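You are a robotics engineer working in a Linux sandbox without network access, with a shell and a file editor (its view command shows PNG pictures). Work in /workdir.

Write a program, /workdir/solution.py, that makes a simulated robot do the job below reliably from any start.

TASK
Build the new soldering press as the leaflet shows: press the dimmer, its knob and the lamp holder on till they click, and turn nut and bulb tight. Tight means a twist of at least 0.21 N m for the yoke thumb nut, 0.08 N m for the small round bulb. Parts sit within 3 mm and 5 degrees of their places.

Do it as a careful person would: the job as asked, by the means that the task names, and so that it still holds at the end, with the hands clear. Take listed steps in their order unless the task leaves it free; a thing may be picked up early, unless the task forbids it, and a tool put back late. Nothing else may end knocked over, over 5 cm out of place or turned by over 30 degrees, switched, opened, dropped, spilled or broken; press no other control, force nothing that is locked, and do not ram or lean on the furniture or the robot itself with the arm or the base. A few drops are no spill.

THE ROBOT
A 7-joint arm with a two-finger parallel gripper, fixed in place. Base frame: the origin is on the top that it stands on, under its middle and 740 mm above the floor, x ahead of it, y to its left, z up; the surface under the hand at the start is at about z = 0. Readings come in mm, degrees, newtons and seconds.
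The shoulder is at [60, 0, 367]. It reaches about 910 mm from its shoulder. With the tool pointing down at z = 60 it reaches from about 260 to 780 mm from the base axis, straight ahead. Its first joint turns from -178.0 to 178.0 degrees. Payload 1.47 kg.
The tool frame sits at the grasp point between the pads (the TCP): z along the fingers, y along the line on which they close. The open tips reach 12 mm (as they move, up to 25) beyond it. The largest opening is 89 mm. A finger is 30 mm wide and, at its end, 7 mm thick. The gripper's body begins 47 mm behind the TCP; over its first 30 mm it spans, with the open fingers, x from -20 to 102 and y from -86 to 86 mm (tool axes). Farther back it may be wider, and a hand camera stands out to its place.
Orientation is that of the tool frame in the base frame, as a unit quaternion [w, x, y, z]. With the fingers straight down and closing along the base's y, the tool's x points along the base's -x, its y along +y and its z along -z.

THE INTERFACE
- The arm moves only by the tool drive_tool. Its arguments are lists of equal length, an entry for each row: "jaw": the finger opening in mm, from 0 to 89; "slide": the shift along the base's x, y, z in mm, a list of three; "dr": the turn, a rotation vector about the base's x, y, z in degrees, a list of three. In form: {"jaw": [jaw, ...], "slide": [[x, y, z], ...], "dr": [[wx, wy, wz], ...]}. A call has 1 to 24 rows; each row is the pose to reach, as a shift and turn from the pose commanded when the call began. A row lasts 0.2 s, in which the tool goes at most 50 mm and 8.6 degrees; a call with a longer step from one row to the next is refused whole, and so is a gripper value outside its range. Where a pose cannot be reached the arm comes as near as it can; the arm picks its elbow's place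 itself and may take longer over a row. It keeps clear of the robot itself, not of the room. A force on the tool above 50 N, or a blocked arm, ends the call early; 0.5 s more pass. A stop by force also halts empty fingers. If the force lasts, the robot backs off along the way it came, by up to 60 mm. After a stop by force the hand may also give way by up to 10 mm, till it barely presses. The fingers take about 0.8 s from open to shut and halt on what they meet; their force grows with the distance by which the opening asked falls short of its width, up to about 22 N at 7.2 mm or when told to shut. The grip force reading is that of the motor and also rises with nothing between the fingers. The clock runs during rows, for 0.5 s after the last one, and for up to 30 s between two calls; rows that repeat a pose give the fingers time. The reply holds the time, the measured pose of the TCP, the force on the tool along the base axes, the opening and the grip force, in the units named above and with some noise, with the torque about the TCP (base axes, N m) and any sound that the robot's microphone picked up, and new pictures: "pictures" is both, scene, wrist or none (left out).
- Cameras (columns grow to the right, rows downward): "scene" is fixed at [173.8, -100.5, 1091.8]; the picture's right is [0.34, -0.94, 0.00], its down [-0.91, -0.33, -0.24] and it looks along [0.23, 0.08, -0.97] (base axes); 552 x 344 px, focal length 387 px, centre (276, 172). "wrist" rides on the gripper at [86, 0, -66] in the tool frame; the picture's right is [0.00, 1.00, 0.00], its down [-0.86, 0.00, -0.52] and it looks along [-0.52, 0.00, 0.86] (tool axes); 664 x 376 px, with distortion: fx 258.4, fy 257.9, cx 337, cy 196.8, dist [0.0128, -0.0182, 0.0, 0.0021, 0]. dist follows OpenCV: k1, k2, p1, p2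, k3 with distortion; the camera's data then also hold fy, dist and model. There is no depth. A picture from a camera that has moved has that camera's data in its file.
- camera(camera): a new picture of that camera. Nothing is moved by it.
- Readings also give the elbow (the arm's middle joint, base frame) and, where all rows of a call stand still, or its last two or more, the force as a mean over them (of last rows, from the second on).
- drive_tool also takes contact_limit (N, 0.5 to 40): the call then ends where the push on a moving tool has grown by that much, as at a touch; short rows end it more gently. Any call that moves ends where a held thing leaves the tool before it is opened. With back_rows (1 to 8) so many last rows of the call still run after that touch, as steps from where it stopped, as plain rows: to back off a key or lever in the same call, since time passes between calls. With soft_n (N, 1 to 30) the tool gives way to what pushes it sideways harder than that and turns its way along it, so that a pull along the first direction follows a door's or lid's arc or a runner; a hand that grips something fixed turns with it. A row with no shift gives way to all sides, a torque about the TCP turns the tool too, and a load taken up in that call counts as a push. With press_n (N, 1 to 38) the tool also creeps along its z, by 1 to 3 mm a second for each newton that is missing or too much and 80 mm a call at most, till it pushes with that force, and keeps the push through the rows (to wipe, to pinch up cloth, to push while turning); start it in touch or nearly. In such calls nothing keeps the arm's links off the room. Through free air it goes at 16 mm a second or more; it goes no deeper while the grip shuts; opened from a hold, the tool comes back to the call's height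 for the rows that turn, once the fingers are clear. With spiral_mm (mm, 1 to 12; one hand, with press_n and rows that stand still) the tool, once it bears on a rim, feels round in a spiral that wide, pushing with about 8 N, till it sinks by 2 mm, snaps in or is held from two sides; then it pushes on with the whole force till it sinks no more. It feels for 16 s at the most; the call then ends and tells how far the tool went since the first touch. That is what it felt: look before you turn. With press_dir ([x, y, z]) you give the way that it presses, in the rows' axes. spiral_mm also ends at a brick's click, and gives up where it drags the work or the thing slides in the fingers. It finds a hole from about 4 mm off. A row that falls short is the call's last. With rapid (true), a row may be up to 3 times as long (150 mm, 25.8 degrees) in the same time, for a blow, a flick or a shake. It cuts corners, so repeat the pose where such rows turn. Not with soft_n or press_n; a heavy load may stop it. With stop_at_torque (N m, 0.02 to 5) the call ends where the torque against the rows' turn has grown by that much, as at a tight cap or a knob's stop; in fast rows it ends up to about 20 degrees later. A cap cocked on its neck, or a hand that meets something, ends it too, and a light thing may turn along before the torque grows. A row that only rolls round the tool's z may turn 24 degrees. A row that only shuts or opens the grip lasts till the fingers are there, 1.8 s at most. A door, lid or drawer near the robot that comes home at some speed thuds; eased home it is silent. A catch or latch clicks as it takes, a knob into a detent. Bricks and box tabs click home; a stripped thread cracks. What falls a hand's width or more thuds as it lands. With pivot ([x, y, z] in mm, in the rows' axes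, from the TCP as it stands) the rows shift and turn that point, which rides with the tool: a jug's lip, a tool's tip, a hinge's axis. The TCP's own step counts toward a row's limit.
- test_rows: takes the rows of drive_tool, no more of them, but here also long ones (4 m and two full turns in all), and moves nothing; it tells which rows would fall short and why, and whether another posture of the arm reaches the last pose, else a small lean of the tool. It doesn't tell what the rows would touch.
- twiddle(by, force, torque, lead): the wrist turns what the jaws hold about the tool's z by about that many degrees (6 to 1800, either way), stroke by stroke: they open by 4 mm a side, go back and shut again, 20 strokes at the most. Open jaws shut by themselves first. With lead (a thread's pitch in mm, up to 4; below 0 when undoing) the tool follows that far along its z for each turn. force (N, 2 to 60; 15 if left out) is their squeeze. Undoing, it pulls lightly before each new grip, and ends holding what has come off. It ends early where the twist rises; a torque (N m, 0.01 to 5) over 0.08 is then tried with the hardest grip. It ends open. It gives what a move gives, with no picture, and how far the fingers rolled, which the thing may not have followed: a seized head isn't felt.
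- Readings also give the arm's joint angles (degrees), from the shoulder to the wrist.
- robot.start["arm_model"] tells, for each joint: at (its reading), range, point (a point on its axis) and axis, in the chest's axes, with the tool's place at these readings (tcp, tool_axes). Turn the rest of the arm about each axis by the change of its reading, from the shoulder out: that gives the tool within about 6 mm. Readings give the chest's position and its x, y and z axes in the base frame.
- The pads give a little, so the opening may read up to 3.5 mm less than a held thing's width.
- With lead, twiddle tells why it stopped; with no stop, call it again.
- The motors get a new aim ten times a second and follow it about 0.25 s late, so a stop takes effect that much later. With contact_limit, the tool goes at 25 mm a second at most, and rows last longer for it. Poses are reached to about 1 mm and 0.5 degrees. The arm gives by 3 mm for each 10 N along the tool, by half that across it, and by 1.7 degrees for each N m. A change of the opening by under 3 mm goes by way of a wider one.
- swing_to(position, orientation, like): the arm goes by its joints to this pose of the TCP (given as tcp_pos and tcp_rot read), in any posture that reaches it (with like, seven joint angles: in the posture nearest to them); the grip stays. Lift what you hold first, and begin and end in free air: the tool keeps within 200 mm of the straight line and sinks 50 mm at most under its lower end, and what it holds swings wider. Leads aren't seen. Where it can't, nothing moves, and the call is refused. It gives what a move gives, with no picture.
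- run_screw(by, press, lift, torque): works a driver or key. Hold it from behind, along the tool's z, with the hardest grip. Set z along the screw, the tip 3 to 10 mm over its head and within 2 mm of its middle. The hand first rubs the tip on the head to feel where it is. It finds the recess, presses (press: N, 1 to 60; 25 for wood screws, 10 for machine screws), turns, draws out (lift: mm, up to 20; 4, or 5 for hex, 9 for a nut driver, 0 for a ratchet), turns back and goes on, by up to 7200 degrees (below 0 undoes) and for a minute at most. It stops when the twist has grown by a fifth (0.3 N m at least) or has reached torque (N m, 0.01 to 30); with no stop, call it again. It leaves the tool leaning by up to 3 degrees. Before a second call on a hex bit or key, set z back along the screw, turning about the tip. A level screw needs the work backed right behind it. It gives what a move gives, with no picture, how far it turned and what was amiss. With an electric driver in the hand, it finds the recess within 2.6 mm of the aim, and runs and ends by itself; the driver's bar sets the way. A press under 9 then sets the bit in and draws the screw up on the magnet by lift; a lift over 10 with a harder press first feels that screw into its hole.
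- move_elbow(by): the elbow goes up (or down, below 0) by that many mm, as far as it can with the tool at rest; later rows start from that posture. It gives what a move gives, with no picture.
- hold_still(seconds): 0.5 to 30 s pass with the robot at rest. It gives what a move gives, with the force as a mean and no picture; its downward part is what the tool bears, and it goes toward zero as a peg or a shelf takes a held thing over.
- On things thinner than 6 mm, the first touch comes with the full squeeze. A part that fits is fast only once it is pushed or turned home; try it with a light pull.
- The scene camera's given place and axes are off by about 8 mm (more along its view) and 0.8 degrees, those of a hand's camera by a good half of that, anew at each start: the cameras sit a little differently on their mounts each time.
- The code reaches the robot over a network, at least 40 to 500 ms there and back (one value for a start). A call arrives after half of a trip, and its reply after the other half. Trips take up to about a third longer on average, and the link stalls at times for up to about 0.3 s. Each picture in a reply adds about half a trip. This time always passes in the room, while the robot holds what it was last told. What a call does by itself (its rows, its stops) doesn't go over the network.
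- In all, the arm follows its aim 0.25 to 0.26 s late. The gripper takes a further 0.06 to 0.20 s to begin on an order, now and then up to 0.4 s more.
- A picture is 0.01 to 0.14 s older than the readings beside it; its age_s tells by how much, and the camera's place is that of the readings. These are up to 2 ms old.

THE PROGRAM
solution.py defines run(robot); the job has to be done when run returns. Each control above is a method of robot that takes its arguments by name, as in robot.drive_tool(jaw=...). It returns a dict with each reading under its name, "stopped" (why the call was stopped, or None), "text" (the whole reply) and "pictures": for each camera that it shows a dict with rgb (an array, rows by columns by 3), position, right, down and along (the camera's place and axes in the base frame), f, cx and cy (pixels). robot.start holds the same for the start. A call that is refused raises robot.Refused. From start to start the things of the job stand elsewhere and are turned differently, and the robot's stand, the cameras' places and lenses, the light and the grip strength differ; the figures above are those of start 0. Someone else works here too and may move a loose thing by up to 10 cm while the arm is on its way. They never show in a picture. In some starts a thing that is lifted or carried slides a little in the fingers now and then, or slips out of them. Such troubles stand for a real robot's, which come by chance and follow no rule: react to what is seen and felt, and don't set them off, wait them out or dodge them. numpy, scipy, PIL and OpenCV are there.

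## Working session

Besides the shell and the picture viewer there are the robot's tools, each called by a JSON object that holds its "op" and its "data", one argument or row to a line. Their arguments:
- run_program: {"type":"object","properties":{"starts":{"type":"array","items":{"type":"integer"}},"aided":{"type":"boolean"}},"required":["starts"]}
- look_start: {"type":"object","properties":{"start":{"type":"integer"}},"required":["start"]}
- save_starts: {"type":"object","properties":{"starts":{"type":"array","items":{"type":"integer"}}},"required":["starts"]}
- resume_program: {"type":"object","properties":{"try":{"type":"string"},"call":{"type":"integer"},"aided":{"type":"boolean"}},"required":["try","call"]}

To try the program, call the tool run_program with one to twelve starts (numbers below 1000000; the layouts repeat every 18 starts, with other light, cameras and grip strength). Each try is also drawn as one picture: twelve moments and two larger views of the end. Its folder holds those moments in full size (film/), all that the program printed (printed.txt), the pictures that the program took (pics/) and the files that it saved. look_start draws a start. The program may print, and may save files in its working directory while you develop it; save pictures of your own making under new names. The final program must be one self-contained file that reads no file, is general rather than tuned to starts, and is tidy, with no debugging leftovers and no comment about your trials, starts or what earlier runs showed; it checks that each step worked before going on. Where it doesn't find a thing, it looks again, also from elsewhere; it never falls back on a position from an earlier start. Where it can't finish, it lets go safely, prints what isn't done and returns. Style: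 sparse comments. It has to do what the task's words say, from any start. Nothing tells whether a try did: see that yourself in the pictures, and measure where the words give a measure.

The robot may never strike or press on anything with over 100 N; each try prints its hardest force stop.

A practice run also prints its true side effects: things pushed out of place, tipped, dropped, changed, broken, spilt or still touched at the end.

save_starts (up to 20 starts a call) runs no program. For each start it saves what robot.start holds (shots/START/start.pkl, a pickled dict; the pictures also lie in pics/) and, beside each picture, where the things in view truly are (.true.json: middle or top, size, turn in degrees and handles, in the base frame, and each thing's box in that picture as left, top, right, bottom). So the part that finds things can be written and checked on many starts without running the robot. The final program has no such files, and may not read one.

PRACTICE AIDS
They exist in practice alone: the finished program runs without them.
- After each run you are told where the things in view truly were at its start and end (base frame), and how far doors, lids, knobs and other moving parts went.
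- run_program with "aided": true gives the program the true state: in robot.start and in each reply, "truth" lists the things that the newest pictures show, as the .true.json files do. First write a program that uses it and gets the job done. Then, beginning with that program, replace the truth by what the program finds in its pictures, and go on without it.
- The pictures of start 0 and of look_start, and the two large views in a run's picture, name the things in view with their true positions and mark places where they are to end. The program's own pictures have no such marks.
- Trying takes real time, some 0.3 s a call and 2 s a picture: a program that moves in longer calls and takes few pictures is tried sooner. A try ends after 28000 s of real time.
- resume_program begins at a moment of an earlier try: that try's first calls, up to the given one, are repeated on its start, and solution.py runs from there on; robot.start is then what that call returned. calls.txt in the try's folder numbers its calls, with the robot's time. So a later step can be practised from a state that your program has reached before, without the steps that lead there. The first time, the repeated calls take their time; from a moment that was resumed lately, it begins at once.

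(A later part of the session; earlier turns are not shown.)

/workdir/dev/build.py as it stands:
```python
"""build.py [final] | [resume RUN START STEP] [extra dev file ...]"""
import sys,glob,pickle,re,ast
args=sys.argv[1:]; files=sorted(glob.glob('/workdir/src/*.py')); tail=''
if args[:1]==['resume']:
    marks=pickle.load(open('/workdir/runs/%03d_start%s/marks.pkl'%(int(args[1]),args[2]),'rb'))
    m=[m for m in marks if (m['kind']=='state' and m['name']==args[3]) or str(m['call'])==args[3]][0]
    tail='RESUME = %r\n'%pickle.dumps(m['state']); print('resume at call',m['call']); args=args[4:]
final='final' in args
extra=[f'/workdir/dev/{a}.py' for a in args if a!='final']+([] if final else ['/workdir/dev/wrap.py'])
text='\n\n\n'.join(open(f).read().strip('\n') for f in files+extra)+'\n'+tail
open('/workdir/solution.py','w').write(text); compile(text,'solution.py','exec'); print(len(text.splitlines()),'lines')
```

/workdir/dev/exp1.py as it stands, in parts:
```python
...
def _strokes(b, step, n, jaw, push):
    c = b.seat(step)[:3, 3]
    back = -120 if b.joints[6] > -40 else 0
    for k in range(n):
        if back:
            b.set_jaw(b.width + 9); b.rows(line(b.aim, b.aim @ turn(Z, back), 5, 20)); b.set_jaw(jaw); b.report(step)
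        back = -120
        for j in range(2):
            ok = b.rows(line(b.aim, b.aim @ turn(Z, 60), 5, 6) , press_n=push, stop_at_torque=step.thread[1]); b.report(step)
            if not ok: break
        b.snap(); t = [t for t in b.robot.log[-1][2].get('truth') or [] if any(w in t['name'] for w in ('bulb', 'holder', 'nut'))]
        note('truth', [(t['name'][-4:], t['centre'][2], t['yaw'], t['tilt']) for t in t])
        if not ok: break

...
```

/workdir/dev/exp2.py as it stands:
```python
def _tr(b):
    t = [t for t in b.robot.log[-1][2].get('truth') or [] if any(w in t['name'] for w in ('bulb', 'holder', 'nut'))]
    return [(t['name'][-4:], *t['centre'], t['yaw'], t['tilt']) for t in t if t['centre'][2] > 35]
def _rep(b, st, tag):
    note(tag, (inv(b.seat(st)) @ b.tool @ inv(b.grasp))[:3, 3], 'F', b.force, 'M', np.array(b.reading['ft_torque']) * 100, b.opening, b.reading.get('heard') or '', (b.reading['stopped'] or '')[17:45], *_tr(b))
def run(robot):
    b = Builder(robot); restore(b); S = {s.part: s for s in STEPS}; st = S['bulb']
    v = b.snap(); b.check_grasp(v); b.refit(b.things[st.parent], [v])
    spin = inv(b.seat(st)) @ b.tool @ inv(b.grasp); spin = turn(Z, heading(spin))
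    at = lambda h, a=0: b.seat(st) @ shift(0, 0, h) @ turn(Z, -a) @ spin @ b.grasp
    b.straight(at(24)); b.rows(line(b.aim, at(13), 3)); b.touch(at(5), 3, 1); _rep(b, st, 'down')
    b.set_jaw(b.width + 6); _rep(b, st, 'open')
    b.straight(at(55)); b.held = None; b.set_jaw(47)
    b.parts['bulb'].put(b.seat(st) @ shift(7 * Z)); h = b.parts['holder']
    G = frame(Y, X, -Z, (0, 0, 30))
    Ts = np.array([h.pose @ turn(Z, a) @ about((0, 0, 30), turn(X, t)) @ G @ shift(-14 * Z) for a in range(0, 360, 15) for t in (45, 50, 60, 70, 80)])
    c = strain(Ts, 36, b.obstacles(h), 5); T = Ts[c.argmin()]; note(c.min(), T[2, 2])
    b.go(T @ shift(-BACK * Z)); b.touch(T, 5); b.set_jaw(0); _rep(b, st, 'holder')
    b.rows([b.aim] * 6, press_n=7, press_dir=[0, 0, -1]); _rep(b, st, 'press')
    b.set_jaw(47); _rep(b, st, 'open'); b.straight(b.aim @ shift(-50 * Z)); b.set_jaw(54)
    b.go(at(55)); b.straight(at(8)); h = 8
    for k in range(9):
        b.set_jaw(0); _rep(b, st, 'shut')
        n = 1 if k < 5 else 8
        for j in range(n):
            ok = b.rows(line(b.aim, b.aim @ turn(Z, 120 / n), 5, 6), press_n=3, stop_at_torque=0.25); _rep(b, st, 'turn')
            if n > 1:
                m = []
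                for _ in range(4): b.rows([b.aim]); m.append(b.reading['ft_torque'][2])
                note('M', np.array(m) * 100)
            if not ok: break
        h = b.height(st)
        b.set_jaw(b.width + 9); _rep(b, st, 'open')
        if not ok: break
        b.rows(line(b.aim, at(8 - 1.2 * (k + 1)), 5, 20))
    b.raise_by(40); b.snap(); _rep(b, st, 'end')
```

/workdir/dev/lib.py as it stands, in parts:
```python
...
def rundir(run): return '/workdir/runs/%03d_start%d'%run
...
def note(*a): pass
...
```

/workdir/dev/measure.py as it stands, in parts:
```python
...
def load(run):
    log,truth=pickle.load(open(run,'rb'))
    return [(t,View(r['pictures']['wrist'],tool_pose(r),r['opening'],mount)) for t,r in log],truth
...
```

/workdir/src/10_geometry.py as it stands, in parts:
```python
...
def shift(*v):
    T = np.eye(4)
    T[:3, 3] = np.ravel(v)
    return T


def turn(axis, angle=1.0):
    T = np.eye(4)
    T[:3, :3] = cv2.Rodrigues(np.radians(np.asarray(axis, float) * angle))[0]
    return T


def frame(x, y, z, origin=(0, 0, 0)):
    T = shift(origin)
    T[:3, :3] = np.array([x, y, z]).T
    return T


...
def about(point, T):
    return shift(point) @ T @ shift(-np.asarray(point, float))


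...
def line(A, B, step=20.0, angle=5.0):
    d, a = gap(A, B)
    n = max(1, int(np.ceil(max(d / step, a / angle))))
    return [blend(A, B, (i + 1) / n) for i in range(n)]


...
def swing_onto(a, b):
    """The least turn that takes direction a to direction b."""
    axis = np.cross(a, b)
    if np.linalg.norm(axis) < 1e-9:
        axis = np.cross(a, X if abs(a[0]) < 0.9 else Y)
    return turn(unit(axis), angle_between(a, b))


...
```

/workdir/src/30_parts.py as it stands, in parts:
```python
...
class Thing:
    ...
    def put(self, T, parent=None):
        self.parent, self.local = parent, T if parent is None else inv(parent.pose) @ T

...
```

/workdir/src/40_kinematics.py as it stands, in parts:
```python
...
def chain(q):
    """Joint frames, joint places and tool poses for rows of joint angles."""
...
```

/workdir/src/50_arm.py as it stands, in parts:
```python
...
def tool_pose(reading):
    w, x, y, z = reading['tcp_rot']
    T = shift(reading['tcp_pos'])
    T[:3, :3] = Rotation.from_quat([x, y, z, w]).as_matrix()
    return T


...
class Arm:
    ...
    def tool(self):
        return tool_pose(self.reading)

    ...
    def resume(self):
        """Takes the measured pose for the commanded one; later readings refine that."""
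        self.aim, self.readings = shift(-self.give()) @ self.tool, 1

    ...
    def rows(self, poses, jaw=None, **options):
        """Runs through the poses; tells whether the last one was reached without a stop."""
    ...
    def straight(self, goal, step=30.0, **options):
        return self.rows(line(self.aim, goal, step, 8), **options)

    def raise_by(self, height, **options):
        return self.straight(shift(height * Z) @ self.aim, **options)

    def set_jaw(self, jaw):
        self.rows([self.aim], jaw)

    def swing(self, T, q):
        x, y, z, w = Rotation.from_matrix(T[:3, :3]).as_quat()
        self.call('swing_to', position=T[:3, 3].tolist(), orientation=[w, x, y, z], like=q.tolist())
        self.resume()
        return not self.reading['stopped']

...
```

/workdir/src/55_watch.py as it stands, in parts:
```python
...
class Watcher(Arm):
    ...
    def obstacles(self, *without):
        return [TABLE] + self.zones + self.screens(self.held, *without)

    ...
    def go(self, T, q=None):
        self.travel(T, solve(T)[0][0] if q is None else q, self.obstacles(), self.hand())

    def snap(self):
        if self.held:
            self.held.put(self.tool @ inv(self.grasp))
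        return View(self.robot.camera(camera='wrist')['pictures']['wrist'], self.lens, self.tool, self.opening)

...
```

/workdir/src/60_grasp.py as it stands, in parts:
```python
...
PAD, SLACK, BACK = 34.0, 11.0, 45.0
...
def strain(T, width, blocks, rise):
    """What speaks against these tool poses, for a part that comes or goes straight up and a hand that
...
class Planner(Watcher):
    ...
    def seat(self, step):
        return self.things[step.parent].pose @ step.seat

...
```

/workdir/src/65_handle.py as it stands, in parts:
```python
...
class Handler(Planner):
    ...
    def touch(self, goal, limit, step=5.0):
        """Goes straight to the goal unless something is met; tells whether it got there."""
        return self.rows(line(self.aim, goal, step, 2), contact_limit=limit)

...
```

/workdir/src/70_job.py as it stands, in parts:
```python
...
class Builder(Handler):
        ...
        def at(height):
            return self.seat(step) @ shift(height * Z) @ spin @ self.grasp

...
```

{"op": "resume_program", "data": {
  "try": "011_start7",
  "call": 210,
  "aided": true
}}

```text
start 7: the program ran to its end; ended at 626 s after 214 calls; force stops 0; side effects: none; picture: runs/016_start7/film.png
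truly, at the start (base frame, mm): pegged anvil middle [599.0, 78.0, 19.0], turned 145.0 degrees; plug nest middle [293.0, 167.0, 6.0], turned -110.0 degrees; guide rod middle [713.0, 379.0, 103.0], turned -141.0 degrees; nylon spacer middle [635.0, 477.0, 43.0], turned -141.0 degrees; return spring middle [672.0, 430.0, 50.0], turned -141.0 degrees; guide rod middle [669.0, 344.0, 103.0], turned -141.0 degrees; nylon spacer middle [591.0, 442.0, 43.0], turned -141.0 degrees; return spring middle [629.0, 395.0, 50.0], turned -141.0 degrees; pine carriage middle [666.0, 156.0, 17.0], turned -139.0 degrees; top yoke middle [372.0, 338.0, 6.0], turned 23.0 degrees; heat guard middle [209.0, 188.0, 16.0], turned 102.0 degrees; press iron middle [738.0, 303.0, 138.0], turned -141.0 degrees; yoke thumb nut middle [341.0, 75.0, 8.0], turned -148.0 degrees; dimmer unit middle [453.0, 11.0, 16.0], turned -100.0 degrees; heat knob middle [544.0, -18.0, 9.0], turned -79.0 degrees; plug-in lamp holder middle [526.0, 49.0, 21.0], turned 131.0 degrees
truly, at the end (base frame, mm): pegged anvil middle [599.0, 78.0, 19.0], turned 145.0 degrees; plug nest middle [293.0, 167.0, 6.0], turned -110.0 degrees; guide rod middle [713.0, 379.0, 103.0], turned -141.0 degrees; nylon spacer middle [635.0, 477.0, 43.0], turned -141.0 degrees; return spring middle [672.0, 430.0, 50.0], turned -141.0 degrees; guide rod middle [669.0, 344.0, 103.0], turned -141.0 degrees; nylon spacer middle [591.0, 442.0, 43.0], turned -141.0 degrees; return spring middle [629.0, 395.0, 50.0], turned -141.0 degrees; pine carriage middle [666.0, 156.0, 17.0], turned -139.0 degrees; top yoke middle [372.0, 338.0, 6.0], turned 23.0 degrees; heat guard middle [209.0, 188.0, 16.0], turned 102.0 degrees; press iron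 middle [738.0, 303.0, 138.0], turned -141.0 degrees; yoke thumb nut middle [341.0, 75.0, 8.0], turned -148.0 degrees; dimmer unit middle [545.0, 282.0, 37.0], turned -135.0 degrees; heat knob middle [538.0, 290.0, 50.0], turned 81.0 degrees; plug-in lamp holder middle [430.0, 169.0, 43.0], turned 45.0 degrees
wall 371 cpu 1 calls 215
622s open [-0.2 -0.1 -1.4] F [-0.2 0.2 0.4] M [4.0 -1.0 1.0] 53.8   (lder 430.0 169.0 43.0 45.0 0)
214/625s end [1.2 -0.4 37.8] F [-0.4 0.7 -0.4] M [0.0 4.0 5.0] 53.8   (lder 430.0 169.0 43.0 45.0 0)
```

```bash
cd /workdir && cut -c1-170 runs/016_start7/notes.txt
```

```text
1/0s in hand bulb support 0.35 n 95 [-0.2 0.2 0.1] [-0.0 -0.1 0.0] [0.2 0.1 0.2 0.1 0.2 0.3]
1/0s refit holder support 0.65 n 117 [0.4 -0.2 0.1] [-0.0 -0.1 0.0]
4/344s down [-0.1 -0.1 8.1] F [0.0 0.8 -1.2] M [-1.0 1.0 1.0] 44.5 pop  the force on the tool chang (lder 429.0 169.0 43.0 67.0 0)
5/346s open [0.0 0.0 8.1] F [0.1 0.0 0.0] M [-1.0 3.0 4.0] 50.6   (lder 429.0 169.0 43.0 67.0 0)
7/349s 2.8 -0.7
12/362s holder [-30.1 17.2 -25.0] F [-0.1 -0.0 0.1] M [-1.0 3.0 2.0] 35.9   (lder 429.0 169.0 43.0 67.0 0)
13/364s press [-30.1 16.9 -24.9] F [-2.1 -1.3 7.1] M [0.0 1.0 0.0] 35.9 snap  (lder 429.0 169.0 43.0 67.0 0)
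14/366s open [-30.1 17.0 -25.0] F [0.0 -0.3 -0.0] M [2.0 0.0 -1.0] 46.9   (lder 429.0 169.0 43.0 67.0 0)
21/380s shut [0.6 -0.7 8.7] F [-0.4 -0.1 1.7] M [-5.0 4.0 1.0] 44.6   (lder 429.0 169.0 43.0 67.0 0)
22/385s turn [0.9 -0.9 7.6] F [1.0 -0.6 3.6] M [-8.0 -8.0 0.0] 44.6 pop  (lder 429.0 169.0 43.0 45.0 0)
23/386s open [0.8 -0.8 6.5] F [0.2 0.4 1.0] M [1.0 -2.0 0.0] 54.1   (lder 429.0 169.0 43.0 45.0 0)
25/390s shut [-1.2 0.7 6.7] F [-0.0 -0.0 0.0] M [-1.0 -1.0 -1.0] 44.7   (lder 429.0 169.0 43.0 45.0 0)
26/395s turn [0.8 -0.1 5.6] F [-2.3 2.0 0.6] M [24.0 24.0 2.0] 44.7   (lder 430.0 169.0 43.0 29.0 1)
27/396s open [-0.2 0.6 5.7] F [-0.7 0.6 -0.1] M [1.0 1.0 -1.0] 54.0   (lder 430.0 169.0 43.0 28.0 0)
29/400s shut [-1.2 -0.8 5.4] F [-0.1 0.2 0.0] M [1.0 1.0 1.0] 44.6   (lder 430.0 169.0 43.0 28.0 0)
30/405s turn [-0.5 -0.6 4.6] F [-1.5 1.1 2.7] M [8.0 3.0 1.0] 44.6   (lder 430.0 169.0 43.0 21.0 1)
31/407s open [-1.5 -0.6 4.2] F [-0.5 -0.0 0.6] M [2.0 1.0 -2.0] 53.8   (lder 430.0 169.0 43.0 21.0 0)
33/411s shut [-0.6 -0.2 4.9] F [0.0 -0.2 -0.0] M [-1.0 1.0 2.0] 44.5   (lder 429.0 169.0 43.0 21.0 0)
34/415s turn [0.6 -0.6 3.8] F [-0.6 0.6 2.8] M [-4.0 -1.0 2.0] 44.5   (lder 430.0 170.0 43.0 11.0 0)
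35/417s open [-0.0 -0.0 2.9] F [-0.4 0.2 0.6] M [1.0 -6.0 2.0] 54.0   (lder 430.0 169.0 43.0 11.0 0)
37/421s shut [-0.3 -0.0 3.3] F [0.0 0.3 0.3] M [-3.0 0.0 0.0] 44.7   (lder 429.0 169.0 43.0 11.0 0)
38/426s turn [0.4 -1.0 2.5] F [-1.5 -0.1 3.1] M [-5.0 5.0 -2.0] 44.7   (lder 430.0 169.0 43.0 -3.0 1)
39/427s open [0.4 -0.9 1.4] F [-0.3 -0.1 0.6] M [0.0 -2.0 1.0] 53.9   (lder 430.0 169.0 43.0 -3.0 0)
41/431s shut [-0.4 0.1 1.8] F [0.2 1.1 0.1] M [15.0 -3.0 -2.0] 44.5   (lder 429.0 169.0 43.0 -3.0 0)
42/433s turn [-0.7 0.2 1.6] F [2.1 1.0 2.1] M [0.0 -10.0 4.0] 44.5   (lder 430.0 169.0 43.0 -5.0 0)
46/437s M [3.0 1.0 -1.0 1.0]
47/438s turn [0.2 0.2 1.5] F [-0.1 0.3 1.5] M [1.0 -3.0 -1.0] 44.5   (lder 429.0 169.0 43.0 -7.0 0)
51/442s M [0.0 0.0 -1.0 2.0]
52/443s turn [-0.5 -0.2 1.4] F [-0.1 0.5 1.6] M [0.0 -3.0 5.0] 44.5   (lder 430.0 169.0 43.0 -12.0 0)
56/447s M [0.0 0.0 1.0 1.0]
57/449s turn [-0.3 -0.0 1.2] F [1.4 0.0 2.8] M [-2.0 -10.0 1.0] 44.5   (lder 430.0 169.0 43.0 -13.0 0)
61/453s M [2.0 3.0 3.0 -1.0]
62/454s turn [-0.2 0.3 1.2] F [1.1 0.1 2.6] M [-1.0 -11.0 -3.0] 44.5   (lder 430.0 169.0 43.0 -16.0 1)
66/458s M [1.0 3.0 1.0 0.0]
67/459s turn [0.4 -0.2 1.2] F [0.0 0.5 2.8] M [3.0 -1.0 0.0] 44.5   (lder 429.0 169.0 43.0 -23.0 1)
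71/463s M [1.0 1.0 4.0 1.0]
72/465s turn [-0.0 -0.1 1.1] F [-0.9 1.2 4.0] M [2.0 0.0 1.0] 44.5   (lder 430.0 169.0 43.0 -26.0 1)
76/469s M [1.0 1.0 -1.0 4.0]
77/470s turn [0.1 -0.5 1.0] F [-1.3 -0.4 3.7] M [-3.0 1.0 4.0] 44.5   (lder 430.0 169.0 43.0 -30.0 1)
81/474s M [1.0 1.0 0.0 -1.0]
82/476s open [0.6 0.4 0.3] F [-0.2 -0.1 0.6] M [1.0 1.0 -1.0] 54.4   (lder 430.0 169.0 43.0 -30.0 0)
84/480s shut [-0.8 0.6 1.4] F [-0.1 0.0 0.0] M [-1.0 -3.0 1.0] 44.5   (lder 429.0 169.0 43.0 -30.0 0)
85/481s turn [-0.8 0.4 1.1] F [-0.2 -0.4 2.3] M [-5.0 8.0 -1.0] 44.5   (lder 430.0 169.0 43.0 -33.0 0)
89/485s M [-1.0 1.0 0.0 -3.0]
90/487s turn [-0.4 0.4 1.2] F [-1.8 0.3 3.7] M [-1.0 12.0 1.0] 44.5   (lder 430.0 169.0 43.0 -34.0 0)
94/491s M [4.0 0.0 1.0 -1.0]
95/492s turn [-0.1 0.4 1.0] F [0.5 0.6 3.4] M [1.0 11.0 1.0] 44.5   (lder 430.0 169.0 43.0 -35.0 0)
99/496s M [2.0 2.0 -2.0 1.0]
100/498s turn [0.3 0.6 0.9] F [-0.1 0.2 0.8] M [-1.0 7.0 -3.0] 44.5   (lder 430.0 169.0 43.0 -37.0 1)
104/502s M [3.0 1.0 1.0 1.0]
105/503s turn [0.4 0.5 0.7] F [-3.7 -0.7 3.9] M [2.0 30.0 4.0] 44.5   (lder 430.0 169.0 43.0 -38.0 0)
109/507s M [0.0 4.0 2.0 -1.0]
110/508s turn [0.5 0.0 0.7] F [-2.6 1.1 1.6] M [15.0 16.0 3.0] 44.5   (lder 430.0 169.0 43.0 -49.0 0)
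114/512s M [0.0 0.0 1.0 1.0]
115/514s turn [0.7 -0.4 0.6] F [-3.5 1.8 4.1] M [17.0 22.0 1.0] 44.5   (lder 430.0 169.0 43.0 -64.0 0)
119/518s M [-2.0 0.0 -1.0 0.0]
120/519s turn [0.6 -0.7 0.7] F [-3.1 2.0 2.7] M [18.0 19.0 1.0] 44.5   (lder 430.0 169.0 43.0 -77.0 1)
124/523s M [2.0 1.0 0.0 -1.0]
125/525s open [0.1 0.4 -1.5] F [-0.9 0.7 1.0] M [-1.0 0.0 -1.0] 53.6   (lder 430.0 169.0 43.0 -77.0 0)
127/529s shut [0.0 0.5 0.9] F [0.0 0.1 0.3] M [-3.0 1.0 -2.0] 44.9   (lder 429.0 169.0 43.0 -76.0 1)
128/530s turn [-0.3 0.4 1.0] F [1.1 0.0 2.6] M [-7.0 0.0 3.0] 44.9   (lder 430.0 169.0 43.0 -91.0 0)
132/534s M [0.0 0.0 2.0 0.0]
133/536s turn [0.7 0.3 0.8] F [0.2 -0.9 2.9] M [-1.0 2.0 5.0] 44.9   (lder 429.0 169.0 43.0 -106.0 0)
137/540s M [1.0 1.0 0.0 0.0]
138/541s turn [0.7 0.5 0.8] F [0.2 0.5 0.1] M [0.0 -1.0 2.0] 44.9   (lder 429.0 169.0 43.0 -120.0 0)
142/545s M [0.0 -1.0 -1.0 -2.0]
143/546s turn [-0.2 0.0 0.8] F [-1.1 1.0 2.2] M [4.0 4.0 -4.0] 44.9   (lder 430.0 169.0 43.0 -135.0 0)
147/550s M [2.0 -1.0 0.0 0.0]
148/552s turn [0.2 -0.3 0.8] F [-0.8 1.1 3.3] M [5.0 5.0 4.0] 44.9   (lder 430.0 169.0 43.0 -150.0 0)
152/556s M [1.0 -1.0 -1.0 1.0]
153/557s turn [0.3 -0.3 0.9] F [-1.2 0.4 2.9] M [3.0 5.0 0.0] 44.9   (lder 430.0 169.0 43.0 -165.0 0)
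157/561s M [0.0 0.0 2.0 2.0]
158/562s turn [0.5 0.0 0.8] F [-1.6 0.2 3.9] M [-5.0 -4.0 1.0] 44.9   (lder 430.0 169.0 43.0 180.0 0)
162/566s M [0.0 0.0 -2.0 0.0]
163/568s turn [0.5 -0.3 0.9] F [-1.2 0.8 2.8] M [6.0 5.0 3.0] 44.9   (lder 430.0 169.0 43.0 165.0 0)
167/572s M [-3.0 2.0 3.0 2.0]
168/573s open [0.6 -0.2 -0.3] F [-0.2 0.4 0.7] M [3.0 0.0 -1.0] 53.9   (lder 430.0 169.0 43.0 165.0 0)
170/577s shut [-0.4 -0.2 -1.4] F [-0.1 -0.1 0.2] M [-2.0 -2.0 1.0] 44.4   (lder 430.0 169.0 43.0 165.0 0)
171/579s turn [-0.4 -0.6 -1.4] F [-0.6 -0.4 2.8] M [-3.0 0.0 2.0] 44.4   (lder 430.0 169.0 43.0 150.0 0)
175/583s M [1.0 1.0 -2.0 1.0]
176/584s turn [-0.3 -0.5 -1.4] F [0.1 0.2 2.3] M [5.0 10.0 1.0] 44.4   (lder 430.0 169.0 43.0 135.0 0)
180/588s M [-3.0 -2.0 2.0 1.0]
181/589s turn [-0.2 -0.3 -1.4] F [-0.4 0.6 3.4] M [-2.0 0.0 3.0] 44.4   (lder 430.0 169.0 43.0 120.0 0)
185/593s M [2.0 -3.0 4.0 1.0]
186/595s turn [-0.2 -1.1 -1.4] F [-1.1 1.1 3.3] M [-1.0 6.0 0.0] 44.4   (lder 430.0 170.0 43.0 105.0 0)
190/599s M [2.0 1.0 0.0 2.0]
191/600s turn [-0.4 -0.9 -1.4] F [-2.6 1.3 3.5] M [8.0 7.0 6.0] 44.4   (lder 430.0 169.0 43.0 91.0 0)
195/604s M [-1.0 0.0 4.0 0.0]
196/606s turn [-0.1 -0.9 -1.4] F [-0.7 0.8 2.8] M [8.0 7.0 4.0] 44.4   (lder 430.0 169.0 43.0 76.0 0)
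200/610s M [1.0 0.0 3.0 3.0]
201/611s turn [-0.0 -0.7 -1.4] F [-1.2 0.8 2.5] M [0.0 2.0 6.0] 44.4   (lder 430.0 169.0 43.0 60.0 0)
205/615s M [-1.0 -1.0 3.0 3.0]
206/616s turn [-0.0 -0.6 -1.4] F [0.0 1.4 2.7] M [-1.0 7.0 1.0] 44.4   (lder 430.0 169.0 43.0 46.0 1)
210/620s M [1.0 2.0 -2.0 0.0]
211/622s open [-0.2 -0.1 -1.4] F [-0.2 0.2 0.4] M [4.0 -1.0 1.0] 53.8   (lder 430.0 169.0 43.0 45.0 0)
214/625s end [1.2 -0.4 37.8] F [-0.4 0.7 -0.4] M [0.0 4.0 5.0] 53.8   (lder 430.0 169.0 43.0 45.0 0)
```

```bash
cd /workdir && python - <<'E'
s=open('dev/exp2.py').read()
s=s[:s.index("    b.straight(at(24))")]+'''    b.straight(at(24)); b.rows(line(b.aim, at(13), 3)); b.touch(at(5), 3, 1); _rep(b, st, 'down')
    def stroke(k, f, step=12, by=120):
        b.rows(line(b.aim, b.aim @ turn(Z, by), 5, step), press_n=f); _rep(b, st, 'turn %d' % f)
    def back(h):
        b.set_jaw(b.width + 9); b.rows(line(b.aim, at(h), 5, 20)); b.set_jaw(0)
    def resnap():
        b.set_jaw(b.width + 9); b.straight(at(55)); b.held = None; b.set_jaw(47)
        b.parts['bulb'].put(b.seat(st) @ shift(2 * Z)); h = b.parts['holder']
        G = frame(Y, X, -Z, (0, 0, 30))
        Ts = np.array([h.pose @ turn(Z, a) @ about((0, 0, 30), turn(X, t)) @ G @ shift(-14 * Z) for a in range(0, 360, 15) for t in (45, 50, 60, 70, 80)])
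        c = strain(Ts, 36, b.obstacles(h), 5); T = Ts[c.argmin()]
        b.go(T @ shift(-BACK * Z)); b.touch(T, 5); b.set_jaw(0)
        b.rows([b.aim] * 6, press_n=7, press_dir=[0, 0, -1]); _rep(b, st, 'press')
        b.set_jaw(47); b.straight(b.aim @ shift(-50 * Z)); b.set_jaw(54)
        b.go(at(55)); b.straight(at(1)); b.set_jaw(0); _rep(b, st, 'shut')
    for k in range(6):
        stroke(k, 10); back(8 - 1.2 * (k + 1)); b.snap()
    _rep(b, st, 'shut')
    for f in (10, 10, 10): stroke(0, f, 6, 20)
    resnap()
    for j in range(30):
        b.rows(line(b.aim, b.aim @ turn(Z, 3), 5, 1) + [b.aim @ turn(Z, 3)]); _rep(b, st, 'slow')
        if b.reading.get('heard') or b.reading['ft_torque'][2] > 0.3: break
    back(1); b.rows([b.aim] * 6, press_n=20)
    for f in (20, 20, 20): stroke(0, f, 6, 30)
    b.set_jaw(b.width + 9); b.raise_by(40); b.snap(); _rep(b, st, 'end')
'''
s=s.replace("'M', np.array(b.reading['ft_torque']) * 100, b.opening,","'M', np.array(b.reading['ft_torque']) * 100,").replace("*t['centre'], t['yaw']","t['centre'][2], t['yaw']")
open('dev/exp2.py','w').write(s)
E
python dev/build.py resume 11 7 210 exp2
```

```text
resume at call 210
1785 lines
```

{"op": "resume_program", "data": {
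  "try": "011_start7",
  "call": 210,
  "aided": true
}}

```text
start 7: the program ran to its end; ended at 500 s after 94 calls; force stops 0; side effects: none; picture: runs/017_start7/film.png
truly, at the start (base frame, mm): pegged anvil middle [599.0, 78.0, 19.0], turned 145.0 degrees; plug nest middle [293.0, 167.0, 6.0], turned -110.0 degrees; guide rod middle [713.0, 379.0, 103.0], turned -141.0 degrees; nylon spacer middle [635.0, 477.0, 43.0], turned -141.0 degrees; return spring middle [672.0, 430.0, 50.0], turned -141.0 degrees; guide rod middle [669.0, 344.0, 103.0], turned -141.0 degrees; nylon spacer middle [591.0, 442.0, 43.0], turned -141.0 degrees; return spring middle [629.0, 395.0, 50.0], turned -141.0 degrees; pine carriage middle [666.0, 156.0, 17.0], turned -139.0 degrees; top yoke middle [372.0, 338.0, 6.0], turned 23.0 degrees; heat guard middle [209.0, 188.0, 16.0], turned 102.0 degrees; press iron middle [738.0, 303.0, 138.0], turned -141.0 degrees; yoke thumb nut middle [341.0, 75.0, 8.0], turned -148.0 degrees; dimmer unit middle [453.0, 11.0, 16.0], turned -100.0 degrees; heat knob middle [544.0, -18.0, 9.0], turned -79.0 degrees; plug-in lamp holder middle [526.0, 49.0, 21.0], turned 131.0 degrees
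truly, at the end (base frame, mm): pegged anvil middle [599.0, 78.0, 19.0], turned 145.0 degrees; plug nest middle [293.0, 167.0, 6.0], turned -110.0 degrees; guide rod middle [713.0, 379.0, 103.0], turned -141.0 degrees; nylon spacer middle [635.0, 477.0, 43.0], turned -141.0 degrees; return spring middle [672.0, 430.0, 50.0], turned -141.0 degrees; guide rod middle [669.0, 344.0, 103.0], turned -141.0 degrees; nylon spacer middle [591.0, 442.0, 43.0], turned -141.0 degrees; return spring middle [629.0, 395.0, 50.0], turned -141.0 degrees; pine carriage middle [666.0, 156.0, 17.0], turned -139.0 degrees; top yoke middle [372.0, 338.0, 6.0], turned 23.0 degrees; heat guard middle [209.0, 188.0, 16.0], turned 102.0 degrees; press iron middle [738.0, 303.0, 138.0], turned -141.0 degrees; yoke thumb nut middle [341.0, 75.0, 8.0], turned -148.0 degrees; dimmer unit middle [545.0, 282.0, 37.0], turned -135.0 degrees; heat knob middle [537.0, 290.0, 50.0], turned 81.0 degrees; plug-in lamp holder middle [429.0, 169.0, 44.0], turned -170.0 degrees
wall 216 cpu 1 calls 95
lder 43.0 -140.0 1)
91/496s turn 20 [-0.6 -2.3 -0.1] F [-5.0 -2.1 21.2] M [-9.0 12.0 14.0]   (lder 43.0 -169.0 1)
94/500s end [1.2 -0.8 29.4] F [-0.5 0.4 -0.3] M [4.0 2.0 -1.0]   (lder 44.0 -170.0 0)
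```

```bash
cd /workdir && cut -c1-170 runs/017_start7/notes.txt | tail -n +3 | sed 's/\.0 / /g'
```

```text
4/344s down [-0.2 0 8.0] F [-0.1 0.1 -0.3] M [0 3 -3.0] pop  the force on the tool chang (lder 43 67 0)
5/347s turn 10 [-0.4 -1.5 7.0] F [-3.1 -0.1 9.1] M [2 17 5.0]   (lder 43 65 1)
10/356s turn 10 [0.6 -0.9 3.1] F [-4.1 1.7 8.7] M [22 18 1.0]   (lder 43 63 1)
15/365s turn 10 [0.8 -0.2 2.2] F [-4.7 0.5 9.5] M [20 25 1.0]   (lder 43 61 1)
20/375s turn 10 [-0.8 -1.4 1.1] F [-3.5 1.3 10.7] M [16 13 4.0]   (lder 44 59 2)
25/384s turn 10 [2.3 -1 -1.2] F [-3.9 4.5 7.2] M [49 42 1.0]   (lder 43 56 1)
30/393s turn 10 [1 0.2 0.2] F [-6.7 3.6 7.5] M [34 32 7.0]   (lder 43 52 1)
34/399s shut [-2 1.4 -1.0] F [-0.1 0.1 0.9] M [-2 -1 -2.0]   (lder 44 52 2)
35/401s turn 10 [-1.7 1.7 -2.1] F [-1.6 -1.7 9.8] M [-19 29 9.0]   (lder 43 36 1)
36/403s turn 10 [-0.6 1.9 -2.0] F [-2.8 -0.1 8.9] M [-1 33 5.0]   (lder 43 18 1)
37/404s turn 10 [0 1.5 -2.2] F [-3.4 1 9.4] M [3 33 5.0]   (lder 43 -2 0)
46/421s press [10.1 -36 -23.4] F [-2 -0.5 6.7] M [0 0 5.0] snap  (lder 43 -2 0)
54/434s shut [1.3 0.4 3.2] F [0.7 1.8 1.1] M [15 -6 1.0] pop  (lder 43 -2 1)
55/436s slow [0.8 0.4 3.2] F [0 2.9 3.0] M [11 2 -1.0]   (lder 43 -5 1)
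56/438s slow [0.5 0.3 3.3] F [-0.1 2 2.9] M [8 2 2.0]   (lder 43 -8 1)
57/439s slow [0.3 -0.3 3.2] F [-0.8 1.3 6.2] M [-3 6 5.0]   (lder 43 -11 0)
58/441s slow [0.4 -0.2 3.2] F [-0.3 1.8 2.8] M [7 -3 3.0]   (lder 43 -14 0)
59/443s slow [0.4 -0.3 3.2] F [-0.7 1.2 3.8] M [2 -2 5.0]   (lder 43 -17 0)
60/444s slow [0.3 -0.6 3.1] F [-0.9 1.3 6.1] M [-5 4 4.0]   (lder 43 -20 0)
61/446s slow [0.4 -0.5 3.2] F [-1.2 2.2 5.6] M [13 3 1.0]   (lder 43 -23 1)
62/448s slow [0.5 -0.2 3.2] F [-0.1 1 3.3] M [1 2 -3.0]   (lder 43 -26 0)
63/449s slow [0.6 -0.1 3.1] F [0.2 1.4 5.1] M [1 5 4.0]   (lder 43 -29 0)
64/451s slow [0.5 -0.3 3.1] F [1.1 0.8 5.5] M [1 6 5.0]   (lder 43 -32 0)
65/453s slow [0.3 -0.2 3.2] F [-0.1 2.4 5.6] M [5 7 5.0]   (lder 43 -35 0)
66/454s slow [0.2 -0.5 3.2] F [0.2 1.5 7.0] M [5 3 5.0]   (lder 43 -38 1)
67/456s slow [0.3 -0.4 3.2] F [0.4 1.2 4.8] M [-3 0 1.0]   (lder 43 -41 0)
68/457s slow [0.6 -0.3 3.2] F [0.6 2.2 4.2] M [3 3 2.0]   (lder 43 -44 0)
69/459s slow [0.5 -0.4 3.1] F [0.3 1.2 4.9] M [0 4 -2.0]   (lder 43 -47 0)
70/461s slow [0.5 -0.4 3.1] F [-0.3 0.7 5.7] M [2 3 5.0]   (lder 43 -50 0)
71/462s slow [0.5 -0.2 3.2] F [1.2 1 4.2] M [1 0 3.0]   (lder 43 -53 0)
72/464s slow [0.3 -0.6 3.1] F [-0.5 -0.4 5.3] M [-8 6 5.0]   (lder 43 -56 0)
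73/466s slow [0.3 -0.6 3.2] F [-1.1 1.8 6.3] M [5 3 1.0]   (lder 43 -59 0)
74/467s slow [0.1 -1 3.2] F [-1.3 2 8.3] M [6 8 5.0]   (lder 43 -62 0)
75/469s slow [0.3 -0.4 3.2] F [0 1.4 6.8] M [-4 8 4.0]   (lder 43 -65 0)
76/470s slow [0.5 -0.5 3.1] F [1.1 0.2 5.3] M [0 4 6.0]   (lder 43 -68 0)
77/472s slow [0.3 -0.7 3.1] F [-1.2 1.4 6.5] M [3 5 1.0]   (lder 43 -71 0)
78/473s slow [0.2 -0.6 3.1] F [0.6 1.3 5.1] M [6 -1 3.0]   (lder 43 -74 0)
79/475s slow [0.3 -0.7 3.2] F [-0.5 1.3 4.6] M [6 5 4.0]   (lder 43 -77 0)
80/477s slow [0.2 -0.6 3.1] F [-0.7 1.7 5.6] M [3 5 3.0]   (lder 43 -80 0)
81/478s slow [0.2 -0.6 3.1] F [-0.6 0.2 5.9] M [-2 0 0.0]   (lder 43 -83 0)
82/480s slow [0.1 -0.6 3.1] F [0.2 2.1 5.5] M [9 2 3.0]   (lder 43 -86 0)
83/482s slow [0.3 -0.5 3.1] F [-0.5 0.4 4.8] M [-10 -5 0.0]   (lder 43 -89 0)
84/483s slow [0.2 -0.6 3.1] F [1 -0.1 4.8] M [-6 -1 0.0]   (lder 43 -92 0)
89/493s turn 20 [0.1 -1 -0.0] F [-6.1 -2 19.7] M [-13 24 13.0]   (lder 43 -110 0)
90/495s turn 20 [0.1 -1.3 0.1] F [-6.1 -2.2 18.4] M [3 16 9.0]   (lder 43 -140 1)
91/496s turn 20 [-0.6 -2.3 -0.1] F [-5 -2.1 21.2] M [-9 12 14.0]   (lder 43 -169 1)
94/500s end [1.2 -0.8 29.4] F [-0.5 0.4 -0.3] M [4 2 -1.0]   (lder 44 -170 0)
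```

```bash
cd /workdir && sed -n '1,3p;255,268p' runs/017_start7/calls.txt | cut -c1-150; cat > dev/t14.py <<'E'
exec(open('dev/lib.py').read())
log=pickle.load(open(rundir((17,7))+'/log.pkl','rb'))
for i in list(range(50,62)): print(i,log[i][0],log[i][2]['t'],log[i][2]['joint angles'],log[i][2]['tcp_pos'],log[i][2]['opening'],log[i][2]['grasp_force'])
E
python dev/t14.py
```

```text
1 1.5 s drive_tool
2 3.4 s swing_to
3 4.4 s drive_tool
255 419.0 s drive_tool
256 420.9 s drive_tool
257 423.1 s drive_tool
258 424.3 s drive_tool
259 425.5 s drive_tool
260 427.8 s drive_tool
261 430.0 s swing_to
262 431.2 s drive_tool
263 432.4 s drive_tool
264 434.3 s drive_tool
265 435.9 s drive_tool
266 437.7 s drive_tool
267 439.3 s drive_tool
268 441.1 s drive_tool
50 drive_tool 427.8 [-16.8, 10.3, 12.4, 142.8, 63.8, 55.4, -146.1] [428.8, 121.7, 170.0] 54.0 0.2
51 swing_to 430.0 [21.8, 4.1, 2.8, 141.1, -0.1, 35.2, -125.3] [430.0, 169.2, 171.0] 54.0 0.0
52 drive_tool 431.2 [21.6, 5.4, 2.7, 141.9, -0.5, 32.7, -125.1] [430.3, 167.2, 160.5] 54.0 0.0
53 drive_tool 432.4 [21.1, 13.8, 3.0, 142.8, -0.6, 23.5, -125.2] [427.9, 166.9, 108.8] 54.0 0.1
54 drive_tool 434.3 [21.0, 13.7, 3.2, 142.8, -0.5, 23.4, -125.4] [428.4, 167.9, 109.6] 44.5 24.7
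55 drive_tool 435.9 [21.4, 13.7, 2.8, 142.9, -0.3, 23.2, -123.0] [428.6, 167.8, 109.6] 44.5 24.7
56 drive_tool 437.7 [25.2, 13.8, -0.8, 142.7, 2.0, 23.4, -121.6] [429.1, 167.7, 109.7] 44.5 24.9
57 drive_tool 439.3 [26.0, 14.0, -1.5, 142.1, 1.8, 24.0, -117.9] [429.6, 168.7, 109.6] 44.5 24.5
58 drive_tool 441.1 [26.4, 14.0, -1.8, 142.2, 2.2, 24.1, -115.5] [429.6, 168.5, 109.6] 44.5 25.2
59 drive_tool 442.7 [26.8, 14.0, -2.2, 142.2, 2.5, 24.0, -112.5] [429.6, 168.6, 109.6] 44.5 24.8
60 drive_tool 444.3 [27.5, 14.1, -2.8, 142.1, 2.5, 24.1, -109.4] [429.7, 169.0, 109.5] 44.5 24.2
61 drive_tool 446.0 [27.5, 14.0, -2.9, 142.1, 3.3, 24.0, -107.4] [429.8, 168.5, 109.6] 44.5 25.1
```

```bash
cd /workdir && cat > dev/t14.py <<'E'
exec(open('dev/lib.py').read())
for run in ((10,12),(11,0),(11,6)):
    log=pickle.load(open(rundir(run)+'/log.pkl','rb'))
    R=[r for n,k,r in log if isinstance(r,dict) and 'joint angles' in r and np.linalg.norm(r['ft_force'])<1.5 and not r.get('stopped')]
    Q=np.array([r['joint angles'] for r in R]); print(run,len(Q))
    ds=np.arange(0.11,0.6,0.00002)
    for j in range(7):
        q=np.unique(Q[:,j]); s=np.abs(np.exp(2j*np.pi*q[:,None]/ds).mean(0)); i=s.argmax(); print('  j',j+1,'%.5f %.2f'%(ds[i],s[i]),end='')
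    T=chain(Q)[2]; M=np.array([tool_pose(r) for r in R]); e=M[:,:3,3]-T[:,:3,3]; print('\n fk err',e.mean(0),e.std(0))
print(log[0][2]['arm_model'])
E
python dev/t14.py
```

```text
(10, 12) 409
  j 1 0.22826 0.12  j 2 0.20000 0.11  j 3 0.17640 0.14  j 4 0.11566 0.13  j 5 0.37994 0.15  j 6 0.15896 0.16  j 7 0.44832 0.14
 fk err [-0.01  0.01 -0.  ] [0.32 0.36 0.3 ]
(11, 0) 178
  j 1 0.11388 0.29  j 2 0.15608 0.19  j 3 0.16976 0.18  j 4 0.25600 0.19  j 5 0.25596 0.23  j 6 0.29580 0.20  j 7 0.16020 0.20
 fk err [-0.02  0.03 -0.01] [0.28 0.32 0.26]
(11, 6) 212
  j 1 0.11872 0.18  j 2 0.55052 0.17  j 3 0.37538 0.15  j 4 0.19592 0.18  j 5 0.11560 0.20  j 6 0.34496 0.21  j 7 0.21840 0.21
 fk err [ 0.02 -0.04  0.05] [0.32 0.28 0.29]
{'at': [-100.78, -5.31, 1.69, 115.83, 0.17, 69.48, 80.81], 'range': [[-175.0, 175.0], [-116.0, 118.0], [-175.0, 175.0], [-3.0, 181.0], [-175.0, 175.0], [-95.0, 178.0], [-175.0, 175.0]], 'point': [[60.0, 0.0, 0.0], [60.0, 0.0, 0.0], [65.1, 26.6, 291.8], [56.8, -25.0, 296.6], [1.6, -368.5, 249.2], [1.6, -368.5, 249.2], [-10.5, -443.6, 152.2]], 'axis': [[0.0, 0.0, 1.0], [0.9823, -0.1871, 0.0], [0.0173, 0.0909, 0.9957], [0.9874, -0.1582, -0.0027], [-0.1491, -0.9246, -0.3505], [0.9872, -0.1592, 0.0], [0.0, 0.0, -1.0]], 'slides': [False, False, False, False, False, False, False], 'tcp': [-10.5, -443.6, 2.4], 'tool_axes': [[-1.0, -0.0005, 0.0], [-0.0005, 1.0, 0.0], [0.0, 0.0, -1.0]]}
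```

```bash
cd /workdir && python - <<'E'
s=open('dev/exp2.py').read()
s=s[:s.index("    v = b.snap(); b.check")]+'''    b.resume(); b.jaw = 54; b.held = None
    goal = b.tool; goal[:3, 3] = (429.4, 169.1, 108); goal = about(goal[:3, 3], swing_onto(goal[:3, 2], -Z)) @ goal
    def rep(tag): note(tag, b.tool[:3, 3] - goal[:3, 3], b.joints, 'F', b.force, 'M', np.array(b.reading['ft_torque']) * 100, b.opening, b.reading['grasp_force'], b.reading.get('heard') or '', (b.reading['stopped'] or '')[17:45], *_tr(b))
    def settle():
        for k in range(8):
            e = (goal[:3, 3] - b.tool[:3, 3]) * (1, 1, 0); rep('settle')
            if np.linalg.norm(e) < 0.35: break
            b.rows([shift(0.7 * e) @ b.aim], contact_limit=5)
    def roll(a):
        b.swing(b.tool @ turn(Z, a), b.joints + (0, 0, 0, 0, 0, 0, a)); rep('roll')
    b.rows([goal]); settle()
    for a in (-5, -20): roll(a)
    b.set_jaw(48); rep('near'); b.set_jaw(42); rep('shut')
    for k in range(14):
        roll(4)
        if b.reading.get('heard'): break
    b.set_jaw(50); rep('open'); P = b.aim
    for y in np.arange(2, 8, 0.5):
        b.rows([P @ shift(0, y, 0)] * 3, contact_limit=30); rep('side %.1f' % y)
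        if b.reading.get('heard'): break
    b.straight(P); b.raise_by(40); b.snap()
'''
open('dev/exp2.py','w').write(s)
E
python dev/build.py resume 11 7 210 exp2
```

```text
resume at call 210
1777 lines
```

{"op": "resume_program", "data": {
  "try": "017_start7",
  "call": 263,
  "aided": true
}}

```text
start 7: the program ran to its end; ended at 467 s after 33 calls; force stops 0; side effects: none; picture: runs/018_start7/film.png
truly, at the start (base frame, mm): pegged anvil middle [599.0, 78.0, 19.0], turned 145.0 degrees; plug nest middle [293.0, 167.0, 6.0], turned -110.0 degrees; guide rod middle [713.0, 379.0, 103.0], turned -141.0 degrees; nylon spacer middle [635.0, 477.0, 43.0], turned -141.0 degrees; return spring middle [672.0, 430.0, 50.0], turned -141.0 degrees; guide rod middle [669.0, 344.0, 103.0], turned -141.0 degrees; nylon spacer middle [591.0, 442.0, 43.0], turned -141.0 degrees; return spring middle [629.0, 395.0, 50.0], turned -141.0 degrees; pine carriage middle [666.0, 156.0, 17.0], turned -139.0 degrees; top yoke middle [372.0, 338.0, 6.0], turned 23.0 degrees; heat guard middle [209.0, 188.0, 16.0], turned 102.0 degrees; press iron middle [738.0, 303.0, 138.0], turned -141.0 degrees; yoke thumb nut middle [341.0, 75.0, 8.0], turned -148.0 degrees; dimmer unit middle [453.0, 11.0, 16.0], turned -100.0 degrees; heat knob middle [544.0, -18.0, 9.0], turned -79.0 degrees; plug-in lamp holder middle [526.0, 49.0, 21.0], turned 131.0 degrees
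truly, at the end (base frame, mm): pegged anvil middle [599.0, 78.0, 19.0], turned 145.0 degrees; plug nest middle [293.0, 167.0, 6.0], turned -110.0 degrees; guide rod middle [713.0, 379.0, 103.0], turned -141.0 degrees; nylon spacer middle [635.0, 477.0, 43.0], turned -141.0 degrees; return spring middle [672.0, 430.0, 50.0], turned -141.0 degrees; guide rod middle [669.0, 344.0, 103.0], turned -141.0 degrees; nylon spacer middle [591.0, 442.0, 43.0], turned -141.0 degrees; return spring middle [629.0, 395.0, 50.0], turned -141.0 degrees; pine carriage middle [666.0, 156.0, 17.0], turned -139.0 degrees; top yoke middle [372.0, 338.0, 6.0], turned 23.0 degrees; heat guard middle [209.0, 188.0, 16.0], turned 102.0 degrees; press iron middle [738.0, 303.0, 138.0], turned -141.0 degrees; yoke thumb nut middle [341.0, 75.0, 8.0], turned -148.0 degrees; dimmer unit middle [545.0, 282.0, 37.0], turned -135.0 degrees; heat knob middle [537.0, 290.0, 50.0], turned 81.0 degrees; plug-in lamp holder middle [429.0, 169.0, 44.0], turned 0.0 degrees
wall 41 cpu 0 calls 34
[-3.4 -1.4 0.4] M [-5.0 6.0 -4.0] 50.5 2.0   (lder 43.0 -2.0 0)
30/465s side 4.5 [4.5 2.2 0.0] [30.8 15.0 -5.7 141.1 3.3 24.1 -101.0] F [-0.6 -0.3 0.5] M [3.0 1.0 2.0] 49.4 0.1 pop  (lder 45.0 0.0 2)
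```

```bash
cd /workdir && cut -c1-190 runs/018_start7/notes.txt | sed 's/\.0 / /g'
```

```text
1/431s settle [0.4 0.2 -0.5] [24.3 14.4 0.2 142.3 0.2 23.3 -125.6] F [0 -0.3 -0.5] M [-2 1 -2.0] 54.1 0   (lder 43 -2 0)
2/432s settle [0.5 0.3 -0.4] [24.3 14.4 0.2 142.2 0.2 23.3 -125.6] F [0.5 -0.3 0.6] M [-1 -1 0.0] 54.1 0   (lder 43 -2 0)
3/433s settle [0.6 0.1 -1.8] [24.3 14.6 0.2 142.2 0.2 23.1 -125.6] F [0.4 0.1 -0.1] M [-1 1 -7.0] 54.1 0   (lder 43 -2 0)
4/434s settle [0.6 0.1 -1.7] [24.3 14.6 0.2 142.2 0.2 23.1 -125.6] F [0.1 0.3 0.0] M [3 -3 -1.0] 54.1 0   (lder 43 -2 0)
5/435s settle [-0.3 0.1 -1.6] [24.4 14.5 0.2 142.4 0.2 23 -125.5] F [-0.2 -0.1 -1.0] M [1 0 1.0] 54.1 0   (lder 43 -2 0)
6/436s roll [-0.3 0.3 -1.6] [23.3 14.5 1.2 142.4 -0.5 23 -130.2] F [0.4 -1.3 0.2] M [0 1 3.0] 54.1 0   (lder 43 -2 0)
7/437s roll [-0.1 -0.2 -1.7] [22.8 14.5 1.6 142.4 -0.7 23.1 -150.2] F [0.2 -0.7 -0.3] M [2 -1 1.0] 54.1 0.1   (lder 43 -2 0)
8/439s near [-0.1 -0.1 -1.8] [22.8 14.5 1.6 142.4 -0.7 23.1 -150.1] F [0.1 0.2 0.1] M [1 3 1.0] 47.8 0.1   (lder 43 -2 0)
9/440s shut [-0.1 0 -0.5] [22.8 14.3 1.6 142.4 -0.7 23.2 -150.0] F [-0.9 -0 1.5] M [0 1 2.0] 44.8 6.2   (lder 43 -2 0)
10/441s roll [-0.1 0 -0.5] [23.4 14.3 1.1 142.4 -0.4 23.2 -146.6] F [0 -0.7 0.3] M [1 -1 16.0] 44.8 5.7   (lder 43 -2 0)
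11/442s roll [-0.1 0 -0.5] [23.9 14.3 0.6 142.4 -0.1 23.2 -143.2] F [0.1 -0.2 -0.3] M [-3 1 15.0] 44.8 6.7   (lder 43 -2 0)
12/443s roll [-0.3 -0.1 -0.5] [24.5 14.3 0.1 142.4 0.2 23.2 -139.7] F [0.5 0.8 -2.2] M [-2 1 14.0] 44.8 6.3   (lder 43 -2 0)
13/444s roll [0 -0.1 -0.5] [25.1 14.3 -0.5 142.4 0.4 23.2 -136.2] F [0.5 -1.1 -0.3] M [0 -1 15.0] 44.4 5.5   (lder 43 -2 0)
14/446s roll [-0.3 -0.1 -0.5] [25.7 14.3 -1 142.4 0.7 23.3 -132.7] F [0.5 -0.1 -1.8] M [-2 2 17.0] 43.8 5.6   (lder 43 -2 0)
15/447s roll [0.3 -0.2 -0.4] [26.2 14.3 -1.5 142.4 1 23.2 -129.4] F [0 -0.8 0.6] M [-4 -1 15.0] 44.6 6   (lder 43 -2 0)
16/448s roll [-0.3 0 -0.4] [26.9 14.2 -2.1 142.5 1.1 23.2 -125.7] F [0.1 -0.5 -2.6] M [-1 2 17.0] 44.8 6.1   (lder 43 -2 0)
17/449s roll [0.2 -0.2 -0.4] [27.4 14.3 -2.6 142.3 1.4 23.3 -122.2] F [-0.9 -0.9 -0.2] M [-1 -4 18.0] 44.8 5.9   (lder 43 -2 0)
18/450s roll [0.2 -0.3 -0.4] [28 14.3 -3.2 142.3 1.7 23.3 -118.4] F [-0.3 -0.9 0.4] M [-1 -1 12.0] 44.5 5.8   (lder 43 -2 0)
19/451s roll [0 -0.2 -0.4] [28.6 14.3 -3.7 142.3 2 23.4 -115.0] F [-0.4 0.3 1.1] M [2 0 17.0] 44.5 5.7   (lder 43 -2 0)
20/452s roll [-0.2 0 -0.4] [29.2 14.3 -4.2 142.3 2.3 23.4 -111.7] F [0.5 0.3 0.0] M [-1 0 18.0] 44.5 5.9   (lder 43 -2 0)
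21/453s roll [-0.4 0.1 -0.4] [29.8 14.3 -4.7 142.3 2.7 23.5 -108.3] F [0.9 1.1 -1.8] M [3 4 17.0] 44.8 6.3   (lder 43 -2 0)
22/454s roll [0 -0.2 -0.3] [30.3 14.4 -5.3 142.3 3 23.5 -104.9] F [-0.3 -1.1 0.0] M [0 1 15.0] 44.8 6.5   (lder 43 -2 0)
23/455s roll [-0.4 0.1 -0.3] [30.9 14.4 -5.8 142.2 3.3 23.6 -101.4] F [1.5 0.5 -1.0] M [0 -3 14.0] 44.2 6.4   (lder 43 -2 0)
24/456s open [0 0.2 -0.1] [30.9 14.4 -5.8 142.2 3.3 23.7 -101.0] F [0 0.3 -0.2] M [0 2 5.0] 49.6 0   (lder 43 -2 0)
25/458s side 2 [1.3 1.2 -0.3] [30.9 14.6 -5.8 141.8 3.3 23.8 -101.0] F [-0.2 -0.1 -0.1] M [4 0 3.0] 49.6 0.1   (lder 43 -2 0)
26/459s side 2.5 [2.4 1 -0.4] [30.8 14.8 -5.7 141.6 3.3 23.9 -101.1] F [-0.4 0.1 -0.1] M [2 4 1.0] 49.6 0.5   (lder 43 -2 0)
27/460s side 3 [2.3 1.6 0.3] [30.9 14.7 -5.7 141.5 3.3 24.1 -101.0] F [-1.2 -0.7 -0.2] M [-2 3 -3.0] 50 0.7   (lder 43 -2 0)
28/462s side 3.5 [2.5 1.5 0.2] [30.9 14.7 -5.7 141.5 3.3 24.1 -101.0] F [-2.4 -0.3 0.1] M [2 8 -4.0] 50 0.4   (lder 43 -2 0)
29/463s side 4 [2.8 1.6 0.1] [30.9 14.8 -5.7 141.3 3.3 24.3 -100.9] F [-3.4 -1.4 0.4] M [-5 6 -4.0] 50.5 2   (lder 43 -2 0)
30/465s side 4.5 [4.5 2.2 0.0] [30.8 15 -5.7 141.1 3.3 24.1 -101.0] F [-0.6 -0.3 0.5] M [3 1 2.0] 49.4 0.1 pop  (lder 45 0 2)
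```

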